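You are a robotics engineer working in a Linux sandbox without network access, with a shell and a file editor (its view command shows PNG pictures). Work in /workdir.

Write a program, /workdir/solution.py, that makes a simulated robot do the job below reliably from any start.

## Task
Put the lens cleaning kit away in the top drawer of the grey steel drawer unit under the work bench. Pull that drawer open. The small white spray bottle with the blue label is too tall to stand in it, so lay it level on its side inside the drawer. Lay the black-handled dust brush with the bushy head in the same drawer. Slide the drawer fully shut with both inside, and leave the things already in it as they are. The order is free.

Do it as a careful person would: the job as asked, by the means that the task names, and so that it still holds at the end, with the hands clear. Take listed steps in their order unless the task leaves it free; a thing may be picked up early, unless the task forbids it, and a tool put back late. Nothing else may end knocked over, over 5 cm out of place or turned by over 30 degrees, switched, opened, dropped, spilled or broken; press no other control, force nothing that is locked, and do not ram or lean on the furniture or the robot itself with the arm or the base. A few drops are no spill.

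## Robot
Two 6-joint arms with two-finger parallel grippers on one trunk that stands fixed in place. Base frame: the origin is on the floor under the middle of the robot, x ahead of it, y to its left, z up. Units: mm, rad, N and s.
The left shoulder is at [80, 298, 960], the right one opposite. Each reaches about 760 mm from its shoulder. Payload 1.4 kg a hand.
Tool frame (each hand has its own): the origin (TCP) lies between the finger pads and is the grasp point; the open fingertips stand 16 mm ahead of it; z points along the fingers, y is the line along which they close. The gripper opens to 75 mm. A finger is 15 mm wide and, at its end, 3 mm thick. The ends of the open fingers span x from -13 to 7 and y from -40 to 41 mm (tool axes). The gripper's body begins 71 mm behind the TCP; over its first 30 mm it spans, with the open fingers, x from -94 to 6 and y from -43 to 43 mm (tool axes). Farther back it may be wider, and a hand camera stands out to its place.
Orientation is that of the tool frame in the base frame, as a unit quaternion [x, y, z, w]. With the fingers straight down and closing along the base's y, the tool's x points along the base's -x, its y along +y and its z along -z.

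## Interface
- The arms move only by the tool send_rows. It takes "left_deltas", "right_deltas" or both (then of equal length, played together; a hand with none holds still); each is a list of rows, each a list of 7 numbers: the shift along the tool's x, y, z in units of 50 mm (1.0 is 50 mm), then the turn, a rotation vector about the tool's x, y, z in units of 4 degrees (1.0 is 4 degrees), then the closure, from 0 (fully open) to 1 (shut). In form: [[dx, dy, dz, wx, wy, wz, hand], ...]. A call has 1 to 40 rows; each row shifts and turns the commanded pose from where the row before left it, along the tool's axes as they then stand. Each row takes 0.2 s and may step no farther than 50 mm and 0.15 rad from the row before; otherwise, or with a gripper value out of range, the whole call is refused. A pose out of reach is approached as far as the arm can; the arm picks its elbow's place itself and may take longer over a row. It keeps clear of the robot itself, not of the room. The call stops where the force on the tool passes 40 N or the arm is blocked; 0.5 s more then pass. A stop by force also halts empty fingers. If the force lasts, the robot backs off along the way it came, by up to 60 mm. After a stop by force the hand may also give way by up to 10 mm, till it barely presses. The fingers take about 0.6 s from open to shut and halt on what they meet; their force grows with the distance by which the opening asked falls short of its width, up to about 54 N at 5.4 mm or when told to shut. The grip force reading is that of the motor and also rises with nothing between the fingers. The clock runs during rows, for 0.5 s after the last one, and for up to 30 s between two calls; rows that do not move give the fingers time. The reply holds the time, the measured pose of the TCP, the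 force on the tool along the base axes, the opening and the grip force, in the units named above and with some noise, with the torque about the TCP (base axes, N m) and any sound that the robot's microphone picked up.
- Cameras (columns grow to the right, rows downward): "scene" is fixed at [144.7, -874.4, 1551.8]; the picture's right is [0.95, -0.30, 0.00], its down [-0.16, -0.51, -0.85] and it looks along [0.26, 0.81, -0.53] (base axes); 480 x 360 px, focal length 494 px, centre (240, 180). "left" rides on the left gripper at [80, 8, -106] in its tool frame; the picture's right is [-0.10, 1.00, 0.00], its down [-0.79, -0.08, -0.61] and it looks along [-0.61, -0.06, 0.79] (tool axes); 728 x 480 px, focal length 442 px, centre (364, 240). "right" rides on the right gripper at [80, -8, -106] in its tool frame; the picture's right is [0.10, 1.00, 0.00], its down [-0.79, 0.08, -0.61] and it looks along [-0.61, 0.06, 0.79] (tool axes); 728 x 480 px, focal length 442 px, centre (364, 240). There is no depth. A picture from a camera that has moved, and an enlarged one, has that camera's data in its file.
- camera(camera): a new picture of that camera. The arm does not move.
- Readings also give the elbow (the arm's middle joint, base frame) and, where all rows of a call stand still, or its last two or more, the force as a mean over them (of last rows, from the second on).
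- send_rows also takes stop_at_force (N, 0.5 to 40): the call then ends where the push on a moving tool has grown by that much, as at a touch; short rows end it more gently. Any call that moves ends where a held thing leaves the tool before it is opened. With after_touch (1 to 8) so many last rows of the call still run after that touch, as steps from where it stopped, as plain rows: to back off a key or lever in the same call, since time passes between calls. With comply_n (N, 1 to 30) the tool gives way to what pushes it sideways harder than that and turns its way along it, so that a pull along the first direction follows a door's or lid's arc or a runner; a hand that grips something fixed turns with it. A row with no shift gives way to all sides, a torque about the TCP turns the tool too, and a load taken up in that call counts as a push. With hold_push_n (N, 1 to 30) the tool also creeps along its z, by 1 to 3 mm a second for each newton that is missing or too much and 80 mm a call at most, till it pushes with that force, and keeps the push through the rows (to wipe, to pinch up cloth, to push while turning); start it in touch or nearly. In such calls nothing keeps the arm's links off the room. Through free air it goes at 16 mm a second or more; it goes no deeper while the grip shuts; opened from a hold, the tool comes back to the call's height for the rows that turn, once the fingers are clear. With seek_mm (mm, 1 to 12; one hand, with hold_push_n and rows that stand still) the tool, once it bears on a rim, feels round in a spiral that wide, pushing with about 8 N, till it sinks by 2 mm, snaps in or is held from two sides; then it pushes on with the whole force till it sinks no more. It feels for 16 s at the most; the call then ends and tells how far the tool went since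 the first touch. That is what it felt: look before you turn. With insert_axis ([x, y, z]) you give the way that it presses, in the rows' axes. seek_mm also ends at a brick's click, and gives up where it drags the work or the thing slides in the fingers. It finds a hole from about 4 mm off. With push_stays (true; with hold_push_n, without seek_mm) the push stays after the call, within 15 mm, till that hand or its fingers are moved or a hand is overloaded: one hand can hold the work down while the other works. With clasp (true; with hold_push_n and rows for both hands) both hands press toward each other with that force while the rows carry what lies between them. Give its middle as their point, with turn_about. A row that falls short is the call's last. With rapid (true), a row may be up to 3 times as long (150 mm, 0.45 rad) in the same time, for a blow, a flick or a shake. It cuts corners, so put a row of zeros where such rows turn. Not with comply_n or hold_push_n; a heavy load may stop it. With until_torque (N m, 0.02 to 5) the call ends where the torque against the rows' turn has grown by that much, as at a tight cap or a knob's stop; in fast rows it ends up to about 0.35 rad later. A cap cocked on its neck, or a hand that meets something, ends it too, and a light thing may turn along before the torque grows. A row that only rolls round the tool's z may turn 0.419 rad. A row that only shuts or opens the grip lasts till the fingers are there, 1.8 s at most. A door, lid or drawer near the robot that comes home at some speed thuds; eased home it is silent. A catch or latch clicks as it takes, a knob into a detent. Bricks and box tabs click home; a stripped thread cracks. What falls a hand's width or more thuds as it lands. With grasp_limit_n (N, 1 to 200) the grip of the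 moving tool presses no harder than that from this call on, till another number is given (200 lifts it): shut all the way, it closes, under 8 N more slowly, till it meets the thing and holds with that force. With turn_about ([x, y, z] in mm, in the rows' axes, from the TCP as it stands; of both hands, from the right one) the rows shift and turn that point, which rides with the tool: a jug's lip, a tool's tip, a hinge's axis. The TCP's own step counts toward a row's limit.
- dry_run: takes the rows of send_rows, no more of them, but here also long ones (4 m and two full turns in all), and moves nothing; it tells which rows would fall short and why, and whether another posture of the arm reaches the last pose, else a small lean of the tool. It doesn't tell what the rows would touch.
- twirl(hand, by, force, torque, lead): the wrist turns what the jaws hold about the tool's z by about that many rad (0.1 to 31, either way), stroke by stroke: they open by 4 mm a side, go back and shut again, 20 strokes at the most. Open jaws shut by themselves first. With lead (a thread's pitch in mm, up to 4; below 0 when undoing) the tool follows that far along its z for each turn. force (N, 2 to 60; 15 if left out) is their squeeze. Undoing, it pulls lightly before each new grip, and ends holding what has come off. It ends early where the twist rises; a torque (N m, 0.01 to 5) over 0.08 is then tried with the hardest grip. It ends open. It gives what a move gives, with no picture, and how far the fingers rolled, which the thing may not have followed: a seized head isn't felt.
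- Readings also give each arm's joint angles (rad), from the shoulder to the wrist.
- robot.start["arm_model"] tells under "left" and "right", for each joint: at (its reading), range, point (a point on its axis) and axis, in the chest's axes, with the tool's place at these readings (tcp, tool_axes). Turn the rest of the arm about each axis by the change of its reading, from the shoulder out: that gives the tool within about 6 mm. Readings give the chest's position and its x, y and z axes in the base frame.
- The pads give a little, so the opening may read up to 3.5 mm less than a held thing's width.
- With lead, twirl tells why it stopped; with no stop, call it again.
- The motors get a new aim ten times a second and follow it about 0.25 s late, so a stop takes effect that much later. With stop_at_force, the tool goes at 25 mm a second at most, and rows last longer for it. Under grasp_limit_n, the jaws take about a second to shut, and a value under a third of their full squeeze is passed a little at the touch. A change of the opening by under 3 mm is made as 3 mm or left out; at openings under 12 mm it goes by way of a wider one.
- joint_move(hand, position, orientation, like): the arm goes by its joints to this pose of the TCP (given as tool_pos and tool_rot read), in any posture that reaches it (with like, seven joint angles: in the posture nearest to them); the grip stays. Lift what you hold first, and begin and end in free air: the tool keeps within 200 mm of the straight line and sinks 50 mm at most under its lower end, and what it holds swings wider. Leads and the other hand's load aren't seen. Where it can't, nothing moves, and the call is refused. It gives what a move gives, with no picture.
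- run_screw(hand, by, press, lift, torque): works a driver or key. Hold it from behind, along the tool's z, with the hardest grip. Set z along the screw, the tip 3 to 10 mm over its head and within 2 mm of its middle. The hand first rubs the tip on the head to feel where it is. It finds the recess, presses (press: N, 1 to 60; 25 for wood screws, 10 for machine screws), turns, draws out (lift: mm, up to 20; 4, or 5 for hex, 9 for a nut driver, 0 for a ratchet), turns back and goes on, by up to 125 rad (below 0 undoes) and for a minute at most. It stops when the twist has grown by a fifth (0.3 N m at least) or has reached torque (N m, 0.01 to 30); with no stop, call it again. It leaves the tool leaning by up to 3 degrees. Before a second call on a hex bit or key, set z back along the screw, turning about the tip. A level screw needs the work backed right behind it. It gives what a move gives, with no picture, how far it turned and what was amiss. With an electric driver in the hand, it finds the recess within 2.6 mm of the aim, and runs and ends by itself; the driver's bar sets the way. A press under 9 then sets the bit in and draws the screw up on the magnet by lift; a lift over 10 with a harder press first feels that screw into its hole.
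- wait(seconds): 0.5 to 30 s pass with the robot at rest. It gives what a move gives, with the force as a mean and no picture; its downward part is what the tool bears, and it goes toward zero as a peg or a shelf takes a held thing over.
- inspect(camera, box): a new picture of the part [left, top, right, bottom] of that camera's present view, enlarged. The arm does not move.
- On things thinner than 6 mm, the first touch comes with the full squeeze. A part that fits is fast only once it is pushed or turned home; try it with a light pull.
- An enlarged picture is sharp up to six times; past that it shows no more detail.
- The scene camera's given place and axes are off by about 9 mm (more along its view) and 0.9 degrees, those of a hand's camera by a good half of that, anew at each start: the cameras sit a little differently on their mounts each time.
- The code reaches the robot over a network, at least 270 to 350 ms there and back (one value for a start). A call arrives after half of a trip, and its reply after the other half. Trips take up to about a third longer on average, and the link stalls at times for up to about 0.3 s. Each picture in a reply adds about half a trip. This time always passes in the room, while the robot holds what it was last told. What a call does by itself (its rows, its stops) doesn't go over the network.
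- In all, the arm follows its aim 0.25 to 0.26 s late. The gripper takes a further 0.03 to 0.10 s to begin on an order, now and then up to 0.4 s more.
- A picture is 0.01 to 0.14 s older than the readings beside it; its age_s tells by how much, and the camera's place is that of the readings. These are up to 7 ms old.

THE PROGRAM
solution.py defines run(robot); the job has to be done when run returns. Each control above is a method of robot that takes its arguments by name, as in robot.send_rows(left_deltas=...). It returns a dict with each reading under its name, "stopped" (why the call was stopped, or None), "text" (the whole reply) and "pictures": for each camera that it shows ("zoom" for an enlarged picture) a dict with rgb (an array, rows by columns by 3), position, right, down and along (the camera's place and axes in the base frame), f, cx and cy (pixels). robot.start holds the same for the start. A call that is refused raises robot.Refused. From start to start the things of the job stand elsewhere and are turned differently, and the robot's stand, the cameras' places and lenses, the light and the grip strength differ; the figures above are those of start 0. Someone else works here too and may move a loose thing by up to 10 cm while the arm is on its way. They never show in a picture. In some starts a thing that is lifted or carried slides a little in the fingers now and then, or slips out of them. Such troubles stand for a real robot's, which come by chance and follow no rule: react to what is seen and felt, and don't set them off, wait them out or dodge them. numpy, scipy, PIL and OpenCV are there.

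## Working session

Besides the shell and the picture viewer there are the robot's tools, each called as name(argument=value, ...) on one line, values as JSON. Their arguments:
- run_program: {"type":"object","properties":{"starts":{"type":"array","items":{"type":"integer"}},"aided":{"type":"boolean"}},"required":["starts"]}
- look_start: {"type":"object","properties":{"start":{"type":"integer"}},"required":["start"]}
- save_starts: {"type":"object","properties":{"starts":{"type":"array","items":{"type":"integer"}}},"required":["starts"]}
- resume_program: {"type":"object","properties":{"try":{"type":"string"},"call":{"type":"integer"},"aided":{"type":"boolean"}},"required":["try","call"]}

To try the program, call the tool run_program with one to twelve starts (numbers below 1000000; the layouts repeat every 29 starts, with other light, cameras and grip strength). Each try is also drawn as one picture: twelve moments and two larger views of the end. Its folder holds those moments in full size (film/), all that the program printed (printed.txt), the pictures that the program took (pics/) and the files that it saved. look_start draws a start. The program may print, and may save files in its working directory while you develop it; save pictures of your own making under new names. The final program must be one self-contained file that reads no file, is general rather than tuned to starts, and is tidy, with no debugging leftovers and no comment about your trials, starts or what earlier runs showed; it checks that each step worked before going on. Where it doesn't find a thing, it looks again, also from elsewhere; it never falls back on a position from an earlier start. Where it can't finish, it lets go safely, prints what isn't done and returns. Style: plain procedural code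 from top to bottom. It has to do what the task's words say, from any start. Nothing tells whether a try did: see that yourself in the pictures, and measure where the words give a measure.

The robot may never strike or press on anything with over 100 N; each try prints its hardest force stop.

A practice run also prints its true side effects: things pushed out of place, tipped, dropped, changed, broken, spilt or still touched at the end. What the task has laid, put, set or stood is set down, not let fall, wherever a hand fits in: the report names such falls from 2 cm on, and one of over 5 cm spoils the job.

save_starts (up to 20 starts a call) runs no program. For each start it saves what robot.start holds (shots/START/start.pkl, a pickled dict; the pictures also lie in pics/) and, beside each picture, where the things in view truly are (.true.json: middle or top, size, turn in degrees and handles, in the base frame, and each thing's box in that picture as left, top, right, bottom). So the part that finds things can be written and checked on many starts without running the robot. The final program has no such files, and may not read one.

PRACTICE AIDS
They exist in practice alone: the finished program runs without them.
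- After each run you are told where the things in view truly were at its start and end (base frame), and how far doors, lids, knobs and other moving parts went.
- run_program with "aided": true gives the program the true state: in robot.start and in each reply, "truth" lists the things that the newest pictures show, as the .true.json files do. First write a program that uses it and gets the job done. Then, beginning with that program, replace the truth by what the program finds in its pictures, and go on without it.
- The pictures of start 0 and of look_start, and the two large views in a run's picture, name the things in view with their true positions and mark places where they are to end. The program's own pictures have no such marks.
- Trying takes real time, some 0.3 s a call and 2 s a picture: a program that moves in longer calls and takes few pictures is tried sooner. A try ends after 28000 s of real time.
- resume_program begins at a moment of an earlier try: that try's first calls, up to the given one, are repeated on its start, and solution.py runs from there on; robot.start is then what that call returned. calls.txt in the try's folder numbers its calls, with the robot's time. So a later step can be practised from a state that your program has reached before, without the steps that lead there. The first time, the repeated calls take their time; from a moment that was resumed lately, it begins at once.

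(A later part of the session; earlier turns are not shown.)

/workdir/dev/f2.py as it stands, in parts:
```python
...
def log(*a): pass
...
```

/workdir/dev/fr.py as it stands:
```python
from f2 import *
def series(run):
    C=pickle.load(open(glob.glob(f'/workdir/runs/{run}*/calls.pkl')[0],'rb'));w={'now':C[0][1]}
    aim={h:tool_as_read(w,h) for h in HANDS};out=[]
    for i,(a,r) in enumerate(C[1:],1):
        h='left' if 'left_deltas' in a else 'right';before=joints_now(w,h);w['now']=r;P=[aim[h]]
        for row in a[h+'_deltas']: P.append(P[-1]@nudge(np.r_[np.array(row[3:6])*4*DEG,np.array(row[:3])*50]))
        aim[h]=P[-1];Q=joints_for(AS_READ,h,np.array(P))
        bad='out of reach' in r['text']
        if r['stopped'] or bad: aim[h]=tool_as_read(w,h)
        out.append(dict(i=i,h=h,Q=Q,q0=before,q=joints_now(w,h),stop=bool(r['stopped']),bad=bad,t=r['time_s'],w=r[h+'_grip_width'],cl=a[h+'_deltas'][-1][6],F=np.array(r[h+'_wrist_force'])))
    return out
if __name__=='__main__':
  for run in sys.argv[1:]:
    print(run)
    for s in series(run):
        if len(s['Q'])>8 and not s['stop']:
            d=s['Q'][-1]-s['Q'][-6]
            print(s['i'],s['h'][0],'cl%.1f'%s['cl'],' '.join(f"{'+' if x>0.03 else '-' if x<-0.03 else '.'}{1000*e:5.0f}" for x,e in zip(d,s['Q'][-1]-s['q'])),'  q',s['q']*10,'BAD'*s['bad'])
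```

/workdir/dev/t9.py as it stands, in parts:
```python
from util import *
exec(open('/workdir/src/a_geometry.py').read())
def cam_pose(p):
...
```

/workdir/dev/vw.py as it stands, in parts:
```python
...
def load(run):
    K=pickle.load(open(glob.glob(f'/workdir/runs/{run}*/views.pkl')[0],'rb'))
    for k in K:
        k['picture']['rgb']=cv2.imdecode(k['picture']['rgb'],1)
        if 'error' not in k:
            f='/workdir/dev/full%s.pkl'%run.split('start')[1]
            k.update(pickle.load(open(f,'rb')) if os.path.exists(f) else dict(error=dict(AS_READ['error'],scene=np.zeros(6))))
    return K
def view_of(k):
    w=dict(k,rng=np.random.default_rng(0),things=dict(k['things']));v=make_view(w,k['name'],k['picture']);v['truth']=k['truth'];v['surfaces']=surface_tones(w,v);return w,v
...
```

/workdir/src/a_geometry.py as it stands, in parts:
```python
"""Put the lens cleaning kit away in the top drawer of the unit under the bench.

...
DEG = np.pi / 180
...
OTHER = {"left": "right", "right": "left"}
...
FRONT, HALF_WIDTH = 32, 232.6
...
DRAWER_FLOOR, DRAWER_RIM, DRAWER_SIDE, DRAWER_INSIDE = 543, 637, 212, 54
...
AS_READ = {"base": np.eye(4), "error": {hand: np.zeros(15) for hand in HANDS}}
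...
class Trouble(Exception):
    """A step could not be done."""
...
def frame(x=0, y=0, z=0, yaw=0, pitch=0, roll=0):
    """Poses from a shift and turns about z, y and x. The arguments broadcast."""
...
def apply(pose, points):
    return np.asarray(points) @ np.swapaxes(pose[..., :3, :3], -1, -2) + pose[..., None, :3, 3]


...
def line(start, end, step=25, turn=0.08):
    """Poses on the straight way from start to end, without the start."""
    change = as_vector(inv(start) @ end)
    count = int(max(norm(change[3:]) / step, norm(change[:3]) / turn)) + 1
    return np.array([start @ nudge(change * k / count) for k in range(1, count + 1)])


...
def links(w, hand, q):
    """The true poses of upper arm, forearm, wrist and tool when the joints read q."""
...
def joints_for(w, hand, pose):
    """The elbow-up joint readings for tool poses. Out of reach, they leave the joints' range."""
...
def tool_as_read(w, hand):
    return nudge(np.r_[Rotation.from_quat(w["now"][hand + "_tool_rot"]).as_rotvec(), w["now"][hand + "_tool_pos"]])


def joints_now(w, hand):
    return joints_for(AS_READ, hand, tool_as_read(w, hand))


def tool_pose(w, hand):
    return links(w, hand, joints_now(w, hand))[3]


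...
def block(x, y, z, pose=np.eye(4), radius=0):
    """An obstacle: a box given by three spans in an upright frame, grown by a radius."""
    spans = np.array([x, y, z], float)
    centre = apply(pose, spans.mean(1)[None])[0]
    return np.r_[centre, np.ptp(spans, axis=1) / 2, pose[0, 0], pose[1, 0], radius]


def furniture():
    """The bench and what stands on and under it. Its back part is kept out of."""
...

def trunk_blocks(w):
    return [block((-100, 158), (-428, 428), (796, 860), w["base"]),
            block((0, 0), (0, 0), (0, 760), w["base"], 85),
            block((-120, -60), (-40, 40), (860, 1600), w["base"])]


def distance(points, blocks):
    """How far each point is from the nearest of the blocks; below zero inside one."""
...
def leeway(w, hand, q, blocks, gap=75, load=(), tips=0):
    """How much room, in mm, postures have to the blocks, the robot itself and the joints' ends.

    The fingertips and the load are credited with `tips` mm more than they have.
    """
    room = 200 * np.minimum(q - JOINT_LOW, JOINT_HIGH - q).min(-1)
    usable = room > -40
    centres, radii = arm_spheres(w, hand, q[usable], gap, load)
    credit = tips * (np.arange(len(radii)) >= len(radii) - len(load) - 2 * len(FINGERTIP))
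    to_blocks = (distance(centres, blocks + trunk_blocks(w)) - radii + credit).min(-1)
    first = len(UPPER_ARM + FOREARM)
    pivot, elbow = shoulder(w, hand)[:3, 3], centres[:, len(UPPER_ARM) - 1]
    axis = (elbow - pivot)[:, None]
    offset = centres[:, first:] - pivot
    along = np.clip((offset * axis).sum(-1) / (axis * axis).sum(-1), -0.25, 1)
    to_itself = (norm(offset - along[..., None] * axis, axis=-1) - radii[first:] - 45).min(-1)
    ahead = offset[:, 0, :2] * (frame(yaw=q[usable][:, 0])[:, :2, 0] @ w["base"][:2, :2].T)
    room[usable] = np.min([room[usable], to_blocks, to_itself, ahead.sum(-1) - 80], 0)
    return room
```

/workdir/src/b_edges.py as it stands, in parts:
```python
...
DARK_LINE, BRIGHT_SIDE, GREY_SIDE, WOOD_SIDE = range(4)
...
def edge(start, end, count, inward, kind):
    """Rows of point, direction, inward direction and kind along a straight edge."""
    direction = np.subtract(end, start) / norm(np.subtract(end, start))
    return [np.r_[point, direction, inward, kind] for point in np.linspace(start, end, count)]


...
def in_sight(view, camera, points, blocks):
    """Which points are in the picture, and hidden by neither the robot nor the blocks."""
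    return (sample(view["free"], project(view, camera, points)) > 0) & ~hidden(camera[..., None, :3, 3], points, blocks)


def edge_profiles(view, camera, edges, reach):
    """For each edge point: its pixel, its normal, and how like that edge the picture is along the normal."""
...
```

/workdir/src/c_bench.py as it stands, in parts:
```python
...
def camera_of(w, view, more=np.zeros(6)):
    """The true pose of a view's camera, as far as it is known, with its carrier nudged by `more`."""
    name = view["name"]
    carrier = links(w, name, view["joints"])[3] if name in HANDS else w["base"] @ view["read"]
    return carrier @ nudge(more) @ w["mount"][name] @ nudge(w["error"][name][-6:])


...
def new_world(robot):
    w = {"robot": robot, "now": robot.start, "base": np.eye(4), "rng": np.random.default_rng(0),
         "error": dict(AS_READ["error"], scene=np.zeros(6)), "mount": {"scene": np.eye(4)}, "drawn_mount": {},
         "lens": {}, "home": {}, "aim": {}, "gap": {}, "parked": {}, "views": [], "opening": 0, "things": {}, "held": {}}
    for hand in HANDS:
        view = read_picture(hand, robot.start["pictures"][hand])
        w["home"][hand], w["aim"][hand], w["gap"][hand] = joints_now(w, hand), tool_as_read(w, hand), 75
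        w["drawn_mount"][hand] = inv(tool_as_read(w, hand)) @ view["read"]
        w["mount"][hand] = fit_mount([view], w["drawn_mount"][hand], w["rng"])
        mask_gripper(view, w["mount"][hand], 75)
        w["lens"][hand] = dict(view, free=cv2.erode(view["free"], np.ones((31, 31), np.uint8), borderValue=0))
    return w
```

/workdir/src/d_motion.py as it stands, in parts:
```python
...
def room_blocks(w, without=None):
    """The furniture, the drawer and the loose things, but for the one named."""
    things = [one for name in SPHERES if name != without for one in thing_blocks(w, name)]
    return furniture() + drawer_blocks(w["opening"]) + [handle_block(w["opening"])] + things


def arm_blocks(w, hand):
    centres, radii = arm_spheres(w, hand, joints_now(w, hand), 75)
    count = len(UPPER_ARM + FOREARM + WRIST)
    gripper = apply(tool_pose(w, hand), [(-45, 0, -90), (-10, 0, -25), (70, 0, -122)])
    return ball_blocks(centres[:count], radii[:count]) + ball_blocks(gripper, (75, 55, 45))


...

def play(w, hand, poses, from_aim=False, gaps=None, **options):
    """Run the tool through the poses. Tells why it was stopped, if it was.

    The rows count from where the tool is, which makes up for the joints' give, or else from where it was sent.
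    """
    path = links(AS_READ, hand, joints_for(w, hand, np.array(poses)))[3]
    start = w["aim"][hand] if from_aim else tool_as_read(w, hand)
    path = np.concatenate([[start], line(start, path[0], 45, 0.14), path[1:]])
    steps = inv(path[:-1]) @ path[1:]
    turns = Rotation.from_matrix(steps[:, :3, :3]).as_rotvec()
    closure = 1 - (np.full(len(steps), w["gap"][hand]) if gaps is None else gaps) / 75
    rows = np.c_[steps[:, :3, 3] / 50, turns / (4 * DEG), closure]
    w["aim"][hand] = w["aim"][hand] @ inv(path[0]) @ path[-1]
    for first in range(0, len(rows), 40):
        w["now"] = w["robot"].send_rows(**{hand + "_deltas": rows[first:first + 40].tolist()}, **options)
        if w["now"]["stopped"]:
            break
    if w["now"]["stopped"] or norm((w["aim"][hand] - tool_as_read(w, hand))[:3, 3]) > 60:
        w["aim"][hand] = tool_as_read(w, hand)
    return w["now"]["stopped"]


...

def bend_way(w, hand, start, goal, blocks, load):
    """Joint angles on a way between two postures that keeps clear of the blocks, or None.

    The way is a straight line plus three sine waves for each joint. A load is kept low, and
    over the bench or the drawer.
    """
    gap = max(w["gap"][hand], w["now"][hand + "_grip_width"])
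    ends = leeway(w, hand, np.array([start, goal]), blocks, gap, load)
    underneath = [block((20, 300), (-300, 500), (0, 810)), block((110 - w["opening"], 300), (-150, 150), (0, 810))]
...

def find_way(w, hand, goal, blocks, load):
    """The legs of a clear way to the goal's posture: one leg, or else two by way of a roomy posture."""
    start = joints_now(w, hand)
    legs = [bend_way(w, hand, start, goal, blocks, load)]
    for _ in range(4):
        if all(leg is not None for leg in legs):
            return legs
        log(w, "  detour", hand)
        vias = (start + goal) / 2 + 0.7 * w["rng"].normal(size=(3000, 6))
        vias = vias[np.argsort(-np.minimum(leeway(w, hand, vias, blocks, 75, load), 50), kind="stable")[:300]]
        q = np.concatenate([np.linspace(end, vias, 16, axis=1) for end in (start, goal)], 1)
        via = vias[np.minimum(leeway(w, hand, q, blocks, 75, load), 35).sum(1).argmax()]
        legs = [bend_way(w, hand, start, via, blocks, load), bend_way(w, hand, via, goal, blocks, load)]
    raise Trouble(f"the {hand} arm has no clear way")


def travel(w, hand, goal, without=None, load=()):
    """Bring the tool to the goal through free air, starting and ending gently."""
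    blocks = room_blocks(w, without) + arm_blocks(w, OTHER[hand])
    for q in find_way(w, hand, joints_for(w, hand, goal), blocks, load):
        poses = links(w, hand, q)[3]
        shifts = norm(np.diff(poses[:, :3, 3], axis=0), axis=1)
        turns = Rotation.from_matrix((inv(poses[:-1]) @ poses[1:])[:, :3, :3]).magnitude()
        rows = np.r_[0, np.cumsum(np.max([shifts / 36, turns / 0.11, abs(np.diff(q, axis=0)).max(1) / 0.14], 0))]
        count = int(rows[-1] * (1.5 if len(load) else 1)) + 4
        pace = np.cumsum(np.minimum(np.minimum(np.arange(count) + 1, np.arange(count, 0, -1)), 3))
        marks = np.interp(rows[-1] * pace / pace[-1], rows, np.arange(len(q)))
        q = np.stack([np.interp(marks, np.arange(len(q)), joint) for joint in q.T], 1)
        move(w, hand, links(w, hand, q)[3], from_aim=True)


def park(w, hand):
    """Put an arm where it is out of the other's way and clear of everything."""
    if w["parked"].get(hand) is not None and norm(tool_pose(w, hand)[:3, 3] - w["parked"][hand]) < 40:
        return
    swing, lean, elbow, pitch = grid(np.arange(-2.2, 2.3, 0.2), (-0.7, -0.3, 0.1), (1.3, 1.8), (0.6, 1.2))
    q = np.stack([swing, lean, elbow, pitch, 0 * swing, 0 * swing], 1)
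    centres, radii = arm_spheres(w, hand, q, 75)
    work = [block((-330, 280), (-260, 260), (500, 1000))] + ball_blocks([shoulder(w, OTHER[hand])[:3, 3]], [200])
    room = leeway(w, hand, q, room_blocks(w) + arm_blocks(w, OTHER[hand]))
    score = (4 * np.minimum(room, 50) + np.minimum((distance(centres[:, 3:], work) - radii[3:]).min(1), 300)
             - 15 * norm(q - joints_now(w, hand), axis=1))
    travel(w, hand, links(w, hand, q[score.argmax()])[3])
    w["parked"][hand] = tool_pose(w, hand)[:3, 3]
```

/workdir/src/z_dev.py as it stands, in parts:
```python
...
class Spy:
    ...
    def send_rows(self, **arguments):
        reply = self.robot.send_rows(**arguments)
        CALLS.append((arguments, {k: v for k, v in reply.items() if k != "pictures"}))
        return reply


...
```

View /workdir/dev/a.png

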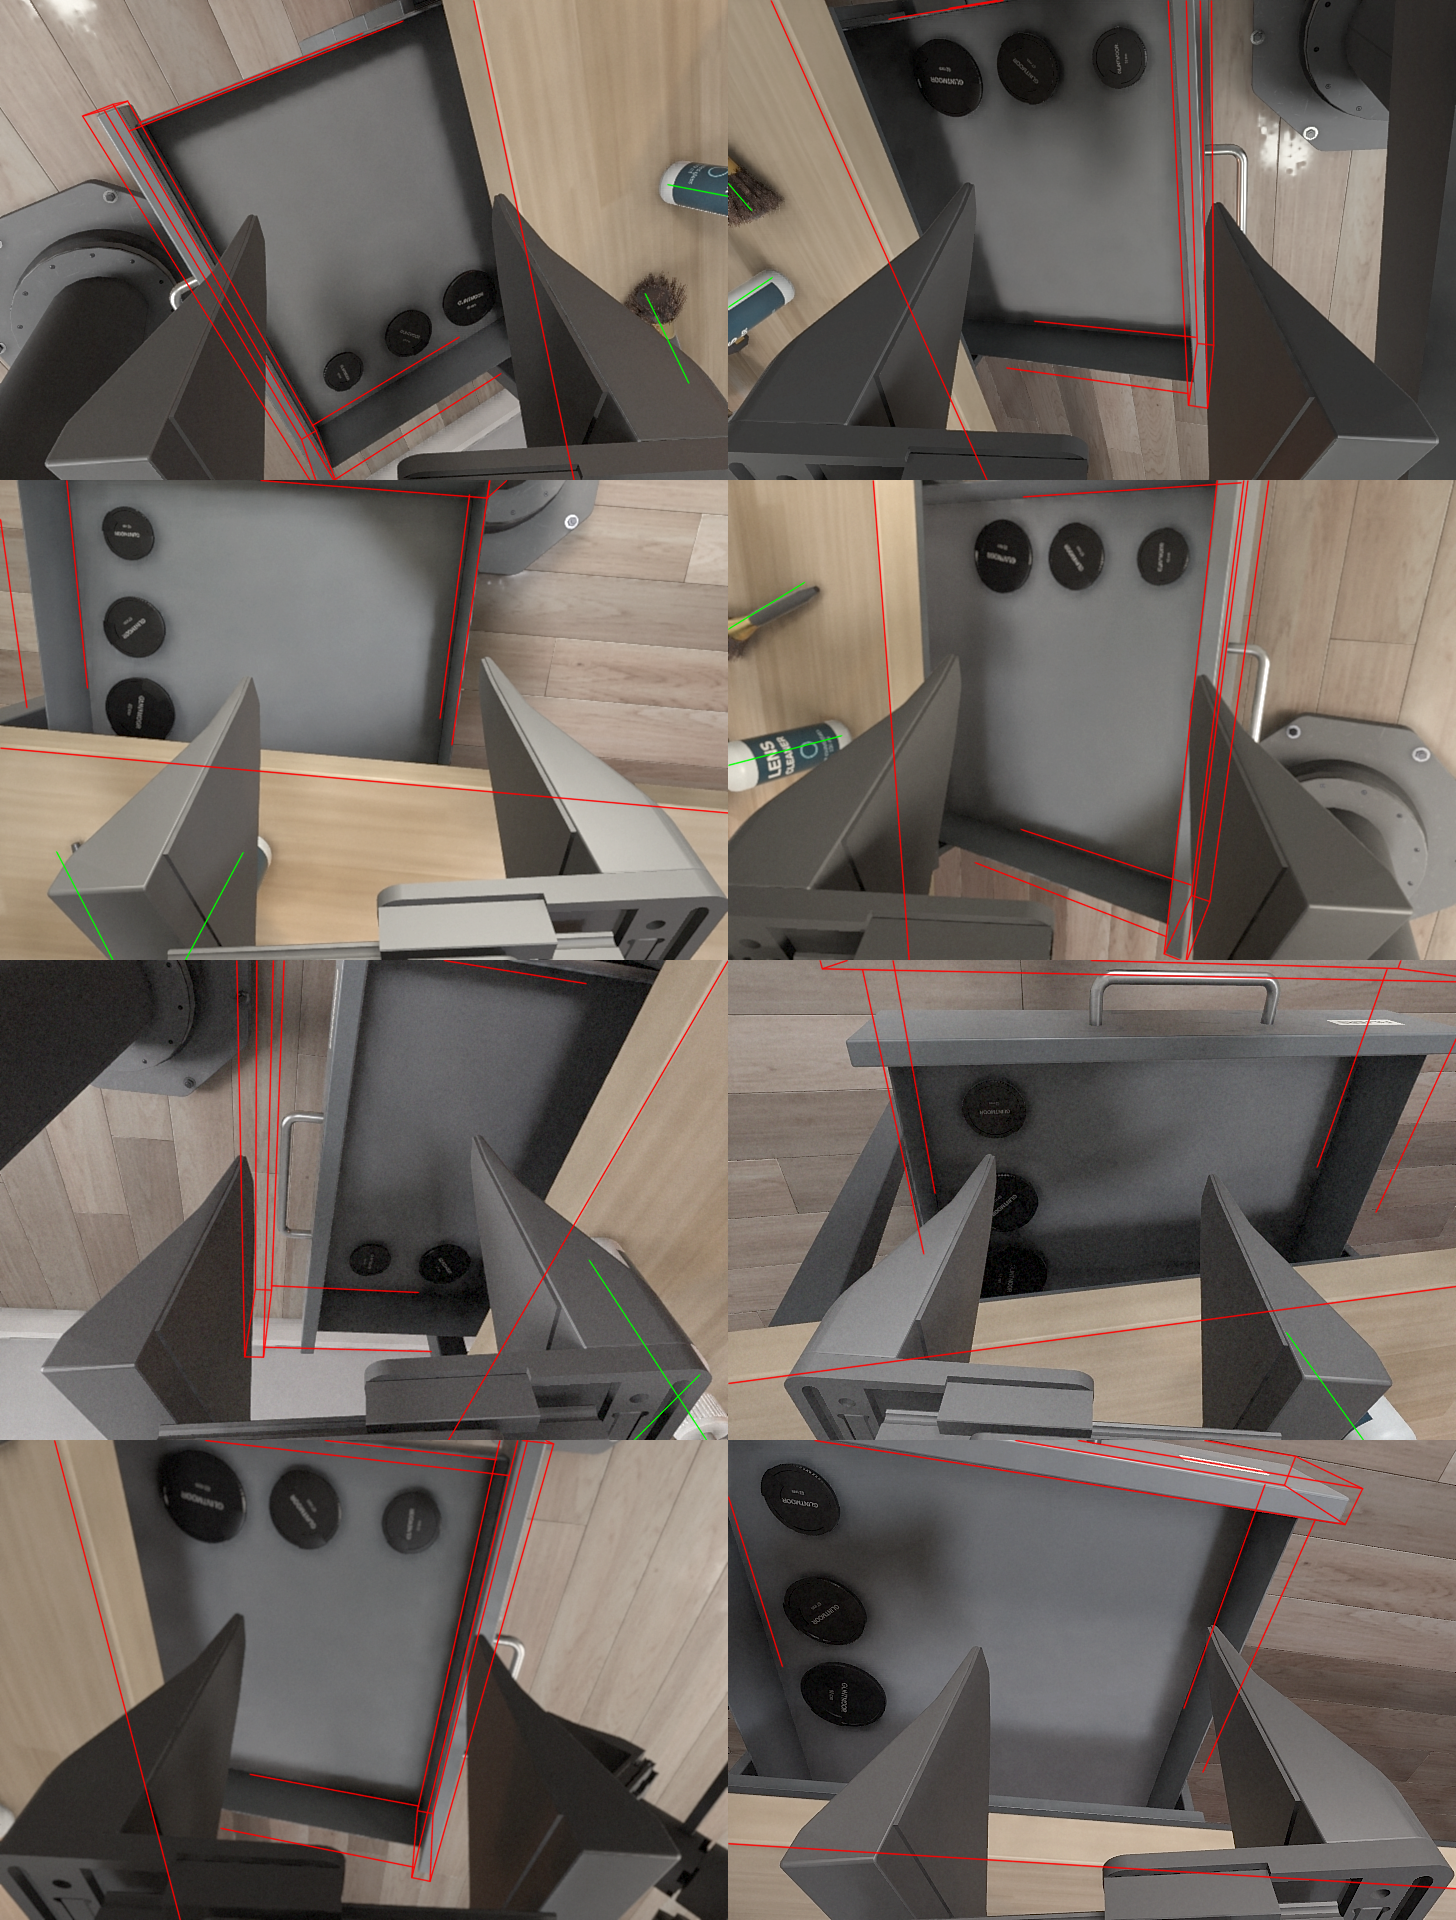

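```bash
cd /workdir/dev && cat > t21.py <<'EOF'
from fr import *
for run,lo,hi in [('012_start1',42,72),('012_start2',51,70)]:
    for s in series(run):
        if lo<=s['i']<=hi:
            A=links(AS_READ,s['h'],s['Q'][-1])[3];M=links(AS_READ,s['h'],s['q'])[3];A0=links(AS_READ,s['h'],s['Q'][0])[3]
            print(s['i'],s['h'],'n',len(s['Q'])-1,'cmd',(A-A0)[:3,3],'lag',(A-M)[:3,3],'jl',1000*(s['Q'][-1]-s['q']),'F',s['F'],'q',s['q'])
EOF
python3 t21.py
```

```text
42 right n 3 cmd [ 27.   12.6 -17.3] lag [-1.1 -1.7 -6.4] jl [-3.9  9.4 -1.8  5.7  7.8  5.3] F [-12.9  -7.5   1. ] q [ 0.5  1.1  1.1 -0.  -0.1  0.1]
43 right n 1 cmd [-2.9 -2.3 -4.7] lag [ -3.5  -2.7 -10.1] jl [-3.   8.4  8.7  5.8  6.   5.8] F [1.4 0.8 0.7] q [ 0.5  1.1  1.1 -0.  -0.1  0.1]
44 right n 1 cmd [-2.4 -1.  -3.6] lag [ -4.3  -3.1 -10.5] jl [-2.8  6.6 12.7  5.5  5.4  5.2] F [0.8 0.3 1.9] q [ 0.5  1.1  1.1 -0.  -0.1  0.1]
45 right n 4 cmd [ 29.2  13.5 -22.6] lag [-0.1 -2.  -5.3] jl [-3.4 11.4 -8.2  5.8  2.9  3. ] F [-16.8  -6.6   3.3] q [ 0.5  1.3  0.7  0.1 -0.   0.1]
46 right n 1 cmd [4.7 1.2 6. ] lag [ 0.1 -1.6 -2.6] jl [-2.2  1.8  5.3 -4.7 -0.2  1.1] F [-2.7 -1.2  1.4] q [ 0.5  1.4  0.6  0.2 -0.   0.1]
47 right n 1 cmd [0.2 0.4 2.7] lag [ 0.4 -1.4 -0.1] jl [ -1.2  -7.4  18.6 -15.4  -3.1  -0.9] F [-6.6 -2.5  0.7] q [ 0.5  1.4  0.6  0.2 -0.   0.1]
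48 right n 1 cmd [0.3 0.3 2.5] lag [ 0.7 -1.2  4.5] jl [ -0.8 -10.5   5.    3.2  -5.    0.5] F [ 4.9  2.6 -0.8] q [ 0.5  1.4  0.7  0.1 -0.   0.1]
49 right n 3 cmd [-0. -0.  0.] lag [1.4 0.  7.8] jl [ -0.   -9.  -10.2  14.9  -3.4  -0.2] F [6.3 3.5 0.2] q [ 0.5  1.4  0.7  0.1 -0.1  0.1]
50 right n 1 cmd [-1.4 -0.  -7.8] lag [0.4 0.  0.3] jl [-0.  -0.6  2.  -4.2 -1.2  1. ] F [1.1 0.4 0. ] q [ 0.5  1.4  0.7  0.1 -0.1  0.1]
51 right n 5 cmd [-0. -0. 35.] lag [ 8.4  4.3 32.1] jl [ -0.1 -45.2   5.  -21.5   0.1   0.9] F [ 1.7  1.7 -3.3] q [ 0.5  1.3  0.7  0.2 -0.1  0.1]
52 right n 5 cmd [ 6.3  3.4 32.3] lag [ 7.7  4.1 29. ] jl [  0.1 -32.6  -5.5 -23.5  -0.1   1. ] F [10.2  4.3 -3.7] q [ 0.5  1.3  0.7  0.2 -0.1  0.1]
53 right n 40 cmd [-371.    74.6 -105.6] lag [-336.1   70.9 -134.7] jl [ 320.6 -111.6  492.1  353.1  521.2  -51.4] F [-1.6 -0.6 -0.1] q [ 0.5  1.   0.9  0.3 -0.4  1.4]
54 right n 22 cmd [ 28.6  -7.1 -61.5] lag [-1.9 -1.  -6.6] jl [-1.3  5.4  6.4  0.6  6.4 -3.3] F [0.7 0.8 0.8] q [ 0.5  1.3  0.7  0.2 -0.1  0.1]
55 right n 1 cmd [-1.9 -1.  -6.5] lag [-2.6 -1.6 -9.6] jl [-1.   8.9  7.9  1.1  4.4 -5.8] F [6.5 4.1 0.2] q [ 0.5  1.3  0.7  0.2 -0.   0.1]
56 right n 1 cmd [-0.7 -0.6 -3.1] lag [-1.  -1.2 -4.5] jl [-1.7  3.8  4.8 -0.8  5.2 -7.6] F [-12.5  -6.2   1.1] q [ 0.5  1.3  0.7  0.2 -0.1  0.1]
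57 right n 1 cmd [1.7 0.5 5.1] lag [-0.3 -0.4  2.1] jl [-0.9 -2.  -7.4 13.6  2.3  0. ] F [-0.3  1.  -0.3] q [ 0.5  1.3  0.7  0.2 -0.   0.1]
58 right n 1 cmd [0.7 0.7 6.6] lag [2.2 0.9 9.9] jl [ -0.2  -7.8 -15.2  10.9  -0.1  -0.6] F [-4.6 -1.2 -0.4] q [ 0.5  1.3  0.7  0.2 -0.   0.1]
59 right n 3 cmd [  2.6   1.4 -21.3] lag [-1.4 -0.8 -7. ] jl [ 0.3  8.5  4.3 -3.5 -2.3  1.6] F [-0.8 -0.8  1.1] q [ 0.5  1.3  0.7  0.1 -0.   0.1]
60 right n 1 cmd [-0. -0. -3.] lag [-1.4 -0.8 -7.1] jl [ 0.3  8.7  4.3 -3.7 -2.3  1.6] F [-5.3 -2.1  2.4] q [ 0.5  1.3  0.7  0.1 -0.   0.1]
61 right n 1 cmd [-0. -0. -3.] lag [-2.1 -1.4 -9.3] jl [ 0.1 10.2  6.4 -2.4 -2.1 -0.2] F [6.9 3.8 0.3] q [ 0.5  1.3  0.7  0.1 -0.   0.1]
62 right n 1 cmd [-0. -0. -3.] lag [-1.5 -0.8 -8.7] jl [ 0.7 13.9 -1.4 -1.  -3.9  1.2] F [0.3 0.3 2.6] q [ 0.5  1.3  0.7  0.1 -0.   0.1]
63 right n 1 cmd [-0. -0. -3.] lag [-0.2 -0.5 -5. ] jl [-0.2  8.1  2.5 -8.8 -1.2  0.6] F [-3.8 -2.6  1.4] q [ 0.5  1.3  0.7  0.1 -0.1  0.1]
64 right n 1 cmd [-0. -0. -3.] lag [-0.8 -0.7 -6.2] jl [ 0.1 10.6 -1.3 -2.5 -1.5 -0.9] F [-8.4 -4.8  2.3] q [ 0.5  1.3  0.7  0.1 -0.1  0.1]
65 right n 1 cmd [-0. -0. -3.] lag [ 0.3 -0.3 -3.4] jl [-0.2  6.9  0.4 -8.1 -1.6 -0.1] F [-1.3 -1.1  1.2] q [ 0.5  1.4  0.7  0.1 -0.   0.1]
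66 right n 1 cmd [-0. -0. -3.] lag [ 0.2 -0.2 -4.4] jl [  0.1   8.7   0.8 -10.3  -1.8   0. ] F [-6.1 -2.4  0.5] q [ 0.5  1.4  0.7  0.1 -0.   0.1]
67 right n 1 cmd [-0. -0. -3.] lag [ 0.4 -0.1 -3.5] jl [-0.5  8.4 -2.  -7.7  0.4  0.6] F [-5.4 -2.8  1.8] q [ 0.5  1.4  0.7  0.1 -0.1  0.1]
68 right n 1 cmd [-0.  0. -3.] lag [ 0.1 -0.3 -3.7] jl [  0.1   5.4   5.9 -13.8  -2.2  -0.3] F [-8.4 -3.6  2. ] q [ 0.5  1.4  0.7  0.1 -0.   0.1]
69 right n 1 cmd [ 0. -0. -3.] lag [ 0.7 -0.1 -2.5] jl [-0.4  7.  -1.7 -8.4 -1.1  2.1] F [-6.  -3.3  2.3] q [ 0.5  1.4  0.7  0.1 -0.1  0.1]
70 right n 1 cmd [ 0.  0. -3.] lag [ 0.3 -0.2 -4.5] jl [ 0.  11.6 -5.5 -6.  -1.9  0.4] F [-8.4 -2.9  1.7] q [ 0.5  1.4  0.7  0.1 -0.   0.1]
71 right n 1 cmd [-0. -0. -3.] lag [-0.8 -0.8 -7.4] jl [ -0.2  17.7 -12.8   4.4  -1.9   1.3] F [-3.1 -1.1  2.3] q [ 0.5  1.4  0.7  0.1 -0.   0.1]
72 right n 1 cmd [-0. -0. -3.] lag [ 0.7 -0.3 -2.1] jl [-1.   6.3 -2.1 -7.2  0.3  0.1] F [-14.   -6.7   4. ] q [ 0.5  1.4  0.7  0.1 -0.1  0.1]
51 left n 40 cmd [241.5  38.3 162.7] lag [-0.3  2.6 -8.1] jl [ 2.5 14.5 -2.4  0.9  4.4  5.3] F [ 7.1 -3.1  2.1] q [-0.4  1.1  0.9  0.5 -0.2  1.6]
52 left n 2 cmd [  3.5  20.2 -13.8] lag [-0.1  2.4 -8.2] jl [ 1.4 18.5 -9.7  5.5  8.1  6.9] F [ 6.6 -2.6  0.4] q [-0.4  1.1  1.   0.5 -0.1  1.7]
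53 left n 1 cmd [-0.2  2.6 -8.2] lag [ 1.1  2.7 -6.5] jl [  2.2  19.3 -15.9   7.2   9.    8.2] F [-3.9  0.9  1.4] q [-0.3  1.1  0.9  0.5 -0.1  1.7]
54 left n 3 cmd [ 21.  -10.1 -19.7] lag [ 2.6 -0.3 -6. ] jl [ -0.4  40.4 -60.   25.3   5.1   0.2] F [-11.8   3.5   1.9] q [-0.4  1.3  0.7  0.6 -0.1  1.7]
55 left n 1 cmd [ 1.6 -3.3  0.7] lag [-0.5 -0.8 -6.5] jl [ -2.1  20.6 -20.    6.5   2.5  -5.1] F [-7.6  2.7  0.4] q [-0.4  1.3  0.6  0.6 -0.1  1.7]
56 left n 1 cmd [-3.1 -0.5 -0.5] lag [ 0.6 -2.5  2.3] jl [ -2.6   2.7 -12.8   5.7  -2.8  -3.5] F [11.  -4.1 -2.1] q [-0.4  1.3  0.7  0.6 -0.1  1.7]
57 left n 1 cmd [ 1.1 -1.7  8.8] lag [ 3.  -5.1 10.2] jl [ -4.7  -1.3 -28.5  11.4  -3.7  -4.3] F [12.4 -4.3 -1.8] q [-0.4  1.3  0.7  0.6 -0.1  1.7]
58 left n 3 cmd [  2.7  -2.8 -21.2] lag [-0.2 -3.2 -6.4] jl [ -3.5  15.8  -6.4 -10.3  -4.7  -2.1] F [-6.3  2.7  1.2] q [-0.4  1.3  0.7  0.6 -0.1  1.7]
59 left n 1 cmd [-0. -0. -3.] lag [-1.  -2.8 -8.4] jl [ -2.6  21.5 -14.2  -0.9  -7.6  -0.6] F [ 5.3 -1.6  0.4] q [-0.4  1.3  0.7  0.5 -0.1  1.7]
60 left n 1 cmd [-0. -0. -3.] lag [-0.9 -2.7 -7.3] jl [-2.9 15.7 -4.3 -8.9 -5.6 -0.5] F [2.2 0.1 0.3] q [-0.4  1.3  0.7  0.5 -0.1  1.7]
61 left n 1 cmd [-0. -0. -3.] lag [ -2.   -2.5 -10.2] jl [-3.4 21.6 -8.8 -3.2 -4.2 -2. ] F [-1.2  1.2  2.1] q [-0.4  1.3  0.7  0.5 -0.1  1.7]
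62 left n 1 cmd [-0.  0. -3.] lag [-1.6 -2.4 -8.6] jl [ -2.9  15.3   0.1 -10.6  -5.1  -3.1] F [-4.6  2.1  1.5] q [-0.4  1.3  0.7  0.5 -0.1  1.7]
63 left n 1 cmd [-0. -0. -3.] lag [-1.1 -2.8 -7.4] jl [ -3.1  14.8  -1.9 -11.   -5.2  -1.7] F [-5.7  2.   1.5] q [-0.4  1.3  0.7  0.5 -0.1  1.7]
64 left n 1 cmd [-0. -0. -3.] lag [ -2.   -2.3 -10.2] jl [-2.8 20.2 -5.3 -6.8 -5.7 -1.9] F [-7.9  3.5  2.2] q [-0.4  1.3  0.7  0.5 -0.1  1.7]
65 left n 1 cmd [-0. -0. -3.] lag [ -2.6  -2.4 -12.3] jl [ -3.6  25.6 -10.   -3.3  -4.4  -2.1] F [ 1.3 -0.7  1.2] q [-0.4  1.3  0.7  0.5 -0.1  1.7]
66 left n 6 cmd [ -0.2   0.  -11.1] lag [-1.4 -3.6 -7.5] jl [ -5.3  21.4 -16.7   0.6  -1.9  -1.5] F [-6.4  2.   1.4] q [-0.4  1.4  0.7  0.5 -0.1  1.7]
67 left n 3 cmd [-0.  0. -0.] lag [-1.1 -2.2 -7.4] jl [ -3.6  22.6 -20.7   4.9  -0.3  -3.9] F [-4.3  1.9  2.1] q [-0.4  1.4  0.7  0.5 -0.1  1.7]
68 left n 1 cmd [1.1 2.2 7.4] lag [-2.  -1.3  0.2] jl [ -1.8   1.6 -11.2  21.4  -4.2   2.6] F [-0.6  1.   1. ] q [-0.4  1.4  0.7  0.5 -0.1  1.7]
69 left n 5 cmd [ 0.5 -0.1 35. ] lag [ 6.1 -3.3 16.7] jl [  0.   -6.6 -39.5  20.4  -5.7   1.8] F [ 3.8 -2.5 -4. ] q [-0.4  1.3  0.7  0.5 -0.1  1.7]
70 left n 3 cmd [ 7.3 -1.8 16.7] lag [ 5.4 -2.2 13.5] jl [  1.7  -8.7 -20.2   1.3  -7.7   1.5] F [-3.4  1.5 -0.7] q [-0.4  1.3  0.7  0.6 -0.1  1.7]
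```

```bash
cd /workdir && python3 - <<'EOF'
import re
p='src/d_motion.py';s=open(p).read()
a=s.index('def play(');b=s.index('def bend_way(')
s=s[:a]+'''def play(w, hand, poses, gaps=None, **options):
    """Run the tool through the poses. Tells why it was stopped, if it was.

    The rows count from where the tool is, not from where it was sent, which makes up for the joints' give.
    """
    start, path = tool_as_read(w, hand), links(AS_READ, hand, joints_for(w, hand, np.array(poses)))[3]
    path = np.concatenate([[start], line(start, path[0], 45, 0.14), path[1:]])
    steps = inv(path[:-1]) @ path[1:]
    turns = Rotation.from_matrix(steps[:, :3, :3]).as_rotvec()
    closure = 1 - np.resize(w["gap"][hand] if gaps is None else gaps, len(steps)) / 75
    rows = np.c_[steps[:, :3, 3] / 50, turns / (4 * DEG), closure]
    for first in range(0, len(rows), 40):
        w["now"] = w["robot"].send_rows(**{hand + "_deltas": rows[first:first + 40].tolist()}, **options)
        if w["now"]["stopped"]:
            break
    return w["now"]["stopped"]


def move(w, hand, poses):
    stopped = play(w, hand, poses)
    if stopped:
        raise Trouble(f"the {hand} arm was stopped ({stopped.split(';')[0]})")


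def set_gap(w, hand, gap, **options):
    """Open or shut the fingers. Tells how far apart they end."""
    w["gap"][hand] = gap
    play(w, hand, [tool_pose(w, hand)] * 3, **options)
    return w["now"][hand + "_grip_width"]


def ease(w, hand):
    """Send the tool to where it is, so that it presses on nothing."""
    now = w["now"]
    try:
        w["now"] = w["robot"].joint_move(hand=hand, position=list(now[hand + "_tool_pos"]),
                                         orientation=list(now[hand + "_tool_rot"]), like=list(now[hand + "_joint angles"]))
    except w["robot"].Refused as refusal:
        print(f"The {hand} arm can't be eased: {refusal}")


def slide(w, hand, goal, leg=15, within=8):
    """Go straight to the goal in short legs, then make up for the joints' give till the tool is that near to it."""
    lag = np.zeros(3)
    legs = list(line(tool_pose(w, hand), goal, leg, 0.12))
    for count, pose in enumerate(legs + [goal] * 3, 1):
        move(w, hand, line(tool_pose(w, hand), pose, 10))
        miss = pose[:3, 3] - tool_pose(w, hand)[:3, 3]
        lag += miss
        if norm(lag) > 55:
            log(w, "BLOCKED", hand, lag)
            ease(w, hand)
            raise Trouble(f"the {hand} hand is held back")
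        if count >= len(legs) and norm(miss) < within:
            return


def draw_back(w, hand, goal):
    """Go straight to the goal, away from things, as far as the arm can."""
    start = tool_pose(w, hand)
    for pose in line(start, goal, 25, 1):
        play(w, hand, line(tool_pose(w, hand), pose, 10))
    if norm(tool_pose(w, hand)[:3, 3] - goal[:3, 3]) > 10:
        play(w, hand, line(tool_pose(w, hand), goal, 10))


def creep(w, hand, step, most, give):
    """Go on in these small steps till the tool falls behind by `give`, as it does against something firm.

    Tells whether it did so before it had gone `most`.
    """
    start, length, least = tool_pose(w, hand)[:3, 3], norm(step), 0
    for count in range(1, int((most + 2 * give) / length) + 4):
        if play(w, hand, line(tool_pose(w, hand), frame(*step) @ tool_pose(w, hand), 1.6)):
            return True
        gone = (tool_pose(w, hand)[:3, 3] - start) @ step / length
        least = min(least, count * length - gone)
        log(w, "  creep", hand, gone, count * length - gone)
        if count * length - gone - least > give:
            return True
        if gone > most:
            break
    return False


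'''+s[b:]
a=s.index('def find_way(');b=s.index('def park(')
s=s[:a]+'''def find_way(w, hand, goal, blocks, load):
    """Joint angles on a clear way to the goal's posture, if need be by way of a roomy posture."""
    start = joints_now(w, hand)
    stops = [start, goal]
    for _ in range(5):
        legs = [bend_way(w, hand, a, b, blocks, load) for a, b in zip(stops, stops[1:])]
        if all(leg is not None for leg in legs):
            return np.concatenate(legs)
        log(w, "  detour", hand)
        vias = (start + goal) / 2 + 0.7 * w["rng"].normal(size=(3000, 6))
        vias = vias[np.argsort(-np.minimum(leeway(w, hand, vias, blocks, 75, load), 50), kind="stable")[:300]]
        q = np.concatenate([np.linspace(end, vias, 16, axis=1) for end in (start, goal)], 1)
        stops = [start, vias[np.minimum(leeway(w, hand, q, blocks, 75, load), 35).sum(1).argmax()], goal]
    raise Trouble(f"the {hand} arm has no clear way")


def travel(w, hand, goal, without=None, load=()):
    """Bring the tool to the goal through free air, starting and ending gently."""
    ease(w, hand)
    q = find_way(w, hand, joints_for(w, hand, goal), room_blocks(w, without) + arm_blocks(w, OTHER[hand]), load)
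    poses = links(w, hand, q)[3]
    shifts = norm(np.diff(poses[:, :3, 3], axis=0), axis=1)
    turns = Rotation.from_matrix((inv(poses[:-1]) @ poses[1:])[:, :3, :3]).magnitude()
    rows = np.r_[0, np.cumsum(np.max([shifts / 36, turns / 0.11, abs(np.diff(q, axis=0)).max(1) / 0.14], 0) + 1e-6)]
    count = int(rows[-1] * (1.5 if len(load) else 1)) + 4
    pace = np.cumsum(np.minimum(np.minimum(np.arange(count) + 1, np.arange(count, 0, -1)), 3))
    q = np.stack([np.interp(rows[-1] * pace / pace[-1], rows, joint) for joint in q.T], 1)
    move(w, hand, links(w, hand, q)[3])


'''+s[b:]
open(p,'w').write(s)

p='src/a_geometry.py';s=open(p).read()
s=s.replace('''def trunk_blocks(w):
    return [block((-100, 158), (-428, 428), (796, 860), w["base"]),
            block((0, 0), (0, 0), (0, 760), w["base"], 85),
            block((-120, -60), (-40, 40), (860, 1600), w["base"])]
''','''def trunk_blocks(base):
    return [block((-100, 158), (-428, 428), (796, 860), base, 5),
            block((0, 0), (0, 0), (0, 760), base, 88),
            block((-120, -60), (-40, 40), (860, 1600), base)]
''')
s=s.replace('''    to_blocks = (distance(centres, blocks + trunk_blocks(w)) - radii + credit).min(-1)
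''','''    trunk = trunk_blocks(w["base"] @ frame(*w["error"][hand][6:9]))
    to_blocks = (distance(centres, blocks + trunk) - radii + credit).min(-1)
''')
open(p,'w').write(s)

p='src/c_bench.py';s=open(p).read()
s=s.replace('''"home": {}, "aim": {}, "gap": {}''','''"home": {}, "gap": {}''').replace('''w["home"][hand], w["aim"][hand], w["gap"][hand] = joints_now(w, hand), tool_as_read(w, hand), 75''','''w["home"][hand], w["gap"][hand] = joints_now(w, hand), 75''')
open(p,'w').write(s)
EOF
sed -i 's/trunk_blocks(w)/trunk_blocks(w["base"])/' src/e_looking.py src/f_steps.py
cat > dev/o1.py <<'EOF'
from vw import *
def panel_edges(opening):
    x,inner=FRONT-opening,DRAWER_INSIDE-opening
    rows=edge((inner,-200,DRAWER_RIM),(inner,200,DRAWER_RIM),25,(-1,0,0),BRIGHT_SIDE)
    rows+=edge((x,-225,DRAWER_RIM),(x,225,DRAWER_RIM),25,(1,0,0),GREY_SIDE)
    return rows
def measure(w,v):
    cam=camera_of(w,v);os_=np.arange(60,385,1.);sc=[]
    for o in os_:
        e=np.array(panel_edges(o));vis=in_sight(v,cam,e[:,:3],furniture()[:2]+trunk_blocks(w['base']))
        if vis.sum()<10: sc.append((0,0,0));continue
        l=np.clip(edge_profiles(v,cam,e,1)[2].max(1),-.3,.5)*vis
        sc.append((l[:25].sum()/max(vis[:25].sum(),10),l[25:].sum()/max(vis[25:].sum(),10),vis.mean()))
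    sc=np.array(sc);t=sc[:,0]+sc[:,1];i=t.argmax();t2=np.where(abs(os_-os_[i])>8,t,-9)
    return os_[i],sc[i]*100,os_[t2.argmax()],sc[t2.argmax()]*100
for run in sys.argv[1:]:
    for i,k in enumerate(load(run)):
        d=[t for t in k['truth'] if t['name']=='top drawer']
        if d and d[0]['now']>60:
            w,v=view_of(k);c=apply(w['base'],[d[0]['centre']])[0]
            print(run,i,k['caller'][-2:],'true',d[0]['now'],round(211-c[0]),'dead',round(k['opening']),*measure(w,v))
EOF
cd dev && export OMP_NUM_THREADS=1 && python3 o1.py 012_start1 012_start2 012_start5 012_start28
```

```text
012_start1 9 ['map_floor', 'look_at'] true 312.6 314 dead 319 313.0 [50.  39.2 42. ] 331.0 [37.7 12.2 34. ]
012_start1 10 ['map_floor', 'look_at'] true 312.6 314 dead 319 324.0 [41.7 36.  50. ] 346.0 [31.  11.7 32. ]
012_start1 11 ['take', 'close_in'] true 312.6 314 dead 319 60.0 [0 0 0] 69.0 [0 0 0]
012_start1 12 ['locate', 'look_at'] true 312.6 314 dead 319 64.0 [28.6  8.8 92. ] 73.0 [15.7  4.7 90. ]
012_start1 13 ['locate', 'look_at'] true 312.6 314 dead 319 313.0 [29.6 20.  22. ] 304.0 [39.7  1.2 26. ]
012_start1 14 ['locate', 'look_at'] true 312.6 314 dead 319 309.0 [47.3 41.  42. ] 285.0 [33.7 46.7 50. ]
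012_start1 15 ['locate', 'look_at'] true 312.6 314 dead 319 312.0 [45.8 48.1 70. ] 332.0 [40.8  0.  36. ]
012_start1 16 ['locate', 'look_at'] true 312.6 314 dead 319 111.0 [ 9.2  8.2 76. ] 88.0 [ 8.3  7.7 74. ]
012_start1 17 ['locate', 'look_at'] true 312.6 314 dead 319 319.0 [48.8 35.3 58. ] 338.0 [31.3  5.7 48. ]
012_start1 18 ['locate', 'look_at'] true 312.6 314 dead 319 69.0 [14.8  9.6 86. ] 78.0 [14.9  6.5 88. ]
012_start1 19 ['locate', 'look_at'] true 312.6 314 dead 319 313.0 [50.  49.7 46. ] 297.0 [24.3 50.  54. ]
012_start1 20 ['locate', 'look_at'] true 312.6 314 dead 319 70.0 [33.5  4.1 66. ] 319.0 [25.   2.5 20. ]
012_start1 21 ['locate', 'look_at'] true 312.6 314 dead 319 320.0 [50.   9.7 54. ] 336.0 [35.7 13.6 56. ]
012_start1 22 ['locate', 'look_at'] true 312.6 314 dead 319 313.0 [47. 35. 34.] 298.0 [27.8 38.6 38. ]
012_start1 23 ['locate', 'look_at'] true 312.6 314 dead 319 313.0 [40.  46.9 70. ] 333.0 [37.9 23.4 72. ]
012_start2 9 ['map_floor', 'look_at'] true 315.0 318 dead 321 277.0 [-2.2 33.  70. ] 268.0 [ 2.6 17.2 86. ]
012_start2 10 ['map_floor', 'look_at'] true 315.0 318 dead 321 335.0 [39.6  6.1 32. ] 322.0 [30.1  6.5 32. ]
012_start2 11 ['take', 'close_in'] true 315.0 318 dead 321 60.0 [0 0 0] 69.0 [0 0 0]
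012_start2 12 ['lay_down', 'grip_seen'] true 315.0 318 dead 321 139.0 [ 7.4 20.3 30. ] 113.0 [ 7.7 15.7 48. ]
012_start2 13 ['carry', 'lay_down'] true 315.0 318 dead 321 127.0 [ 8.6 12.1 32. ] 154.0 [10.3  8.7 44. ]
012_start2 14 ['take', 'close_in'] true 315.0 318 dead 321 60.0 [0 0 0] 69.0 [0 0 0]
012_start2 15 ['lay_down', 'grip_seen'] true 315.0 318 dead 321 325.0 [34.3 20.8 30. ] 372.0 [ 6.3 28.9 44. ]
012_start2 16 ['carry', 'lay_down'] true 315.0 318 dead 321 260.0 [ 9.  32.4 42. ] 283.0 [32.1  8.5 40. ]
012_start2 17 ['run', 'look_at'] true 315.0 318 dead 321 316.0 [27.7 13.7 22. ] 296.0 [26.2  2.1 20. ]
012_start5 9 ['map_floor', 'look_at'] true 221.4 219 dead 284 223.0 [40.8 30.7 94. ] 203.0 [ 4.1 49.1 94. ]
012_start5 10 ['map_floor', 'look_at'] true 221.4 219 dead 284 241.0 [ 2.6 43.6 96. ] 231.0 [34.2 11.9 98. ]
012_start5 11 ['take', 'close_in'] true 221.4 219 dead 284 60.0 [0 0 0] 69.0 [0 0 0]
012_start5 12 ['lay_down', 'grip_seen'] true 221.4 219 dead 284 255.0 [ 5.7 33.5 34. ] 272.0 [29.   4.1 34. ]
012_start5 13 ['carry', 'lay_down'] true 250.4 248 dead 284 274.0 [37.  25.3 32. ] 252.0 [ 2.  33.3 24. ]
012_start5 14 ['take', 'close_in'] true 250.4 248 dead 284 60.0 [0 0 0] 69.0 [0 0 0]
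012_start5 15 ['lay_down', 'grip_seen'] true 250.4 248 dead 284 250.0 [30. 30. 24.] 198.0 [ 2.  32.5 30. ]
012_start5 16 ['locate', 'look_at'] true 250.6 248 dead 284 254.0 [49.7 50.  48. ] 274.0 [44.4 30.1 52. ]
012_start5 17 ['take', 'close_in'] true 250.6 248 dead 284 60.0 [0 0 0] 69.0 [0 0 0]
012_start5 18 ['locate', 'look_at'] true 250.6 248 dead 284 63.0 [25.3 11.5 38. ] 114.0 [ 9.6 12.9 26. ]
012_start5 19 ['take', 'close_in'] true 250.6 248 dead 284 60.0 [0 0 0] 69.0 [0 0 0]
012_start5 20 ['lay_down', 'grip_seen'] true 250.6 248 dead 284 374.0 [33.3 31.7 40. ] 332.0 [33.3 27.  36. ]
012_start5 21 ['carry', 'lay_down'] true 250.7 248 dead 284 255.0 [35.7 30.5 66. ] 239.0 [ 4.7 34.6 66. ]
012_start5 22 ['run', 'look_at'] true 250.7 248 dead 284 220.0 [14.5 40.1 50. ] 258.0 [38.5 12.9 28. ]
012_start28 12 ['map_floor', 'look_at'] true 311.7 312 dead 318 317.0 [47.7 29.  58. ] 296.0 [-5.2 46.  80. ]
012_start28 13 ['map_floor', 'look_at'] true 311.7 312 dead 318 319.0 [44. 17. 54.] 333.0 [46.3  1.3 32. ]
012_start28 14 ['take', 'close_in'] true 311.7 312 dead 318 60.0 [0 0 0] 69.0 [0 0 0]
012_start28 15 ['lay_down', 'grip_seen'] true 311.7 312 dead 318 224.0 [-0.2 16.4 20. ] 165.0 [ 2.2 13.1 52. ]
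012_start28 16 ['carry', 'lay_down'] true 311.7 312 dead 318 177.0 [11.   4.9 38. ] 120.0 [ 4.1 11.4 58. ]
012_start28 17 ['take', 'close_in'] true 311.7 312 dead 318 60.0 [0 0 0] 69.0 [0 0 0]
012_start28 18 ['lay_down', 'grip_seen'] true 311.7 312 dead 318 316.0 [49.5  4.8 34. ] 295.0 [ 7.7 31.1 44. ]
012_start28 19 ['carry', 'lay_down'] true 311.6 312 dead 318 317.0 [40.8  4.7 30. ] 298.0 [ 9.1 29.6 42. ]
012_start28 20 ['run', 'look_at'] true 311.6 312 dead 318 313.0 [35.  20.1 30. ] 279.0 [19.6 22.9 20. ]
```

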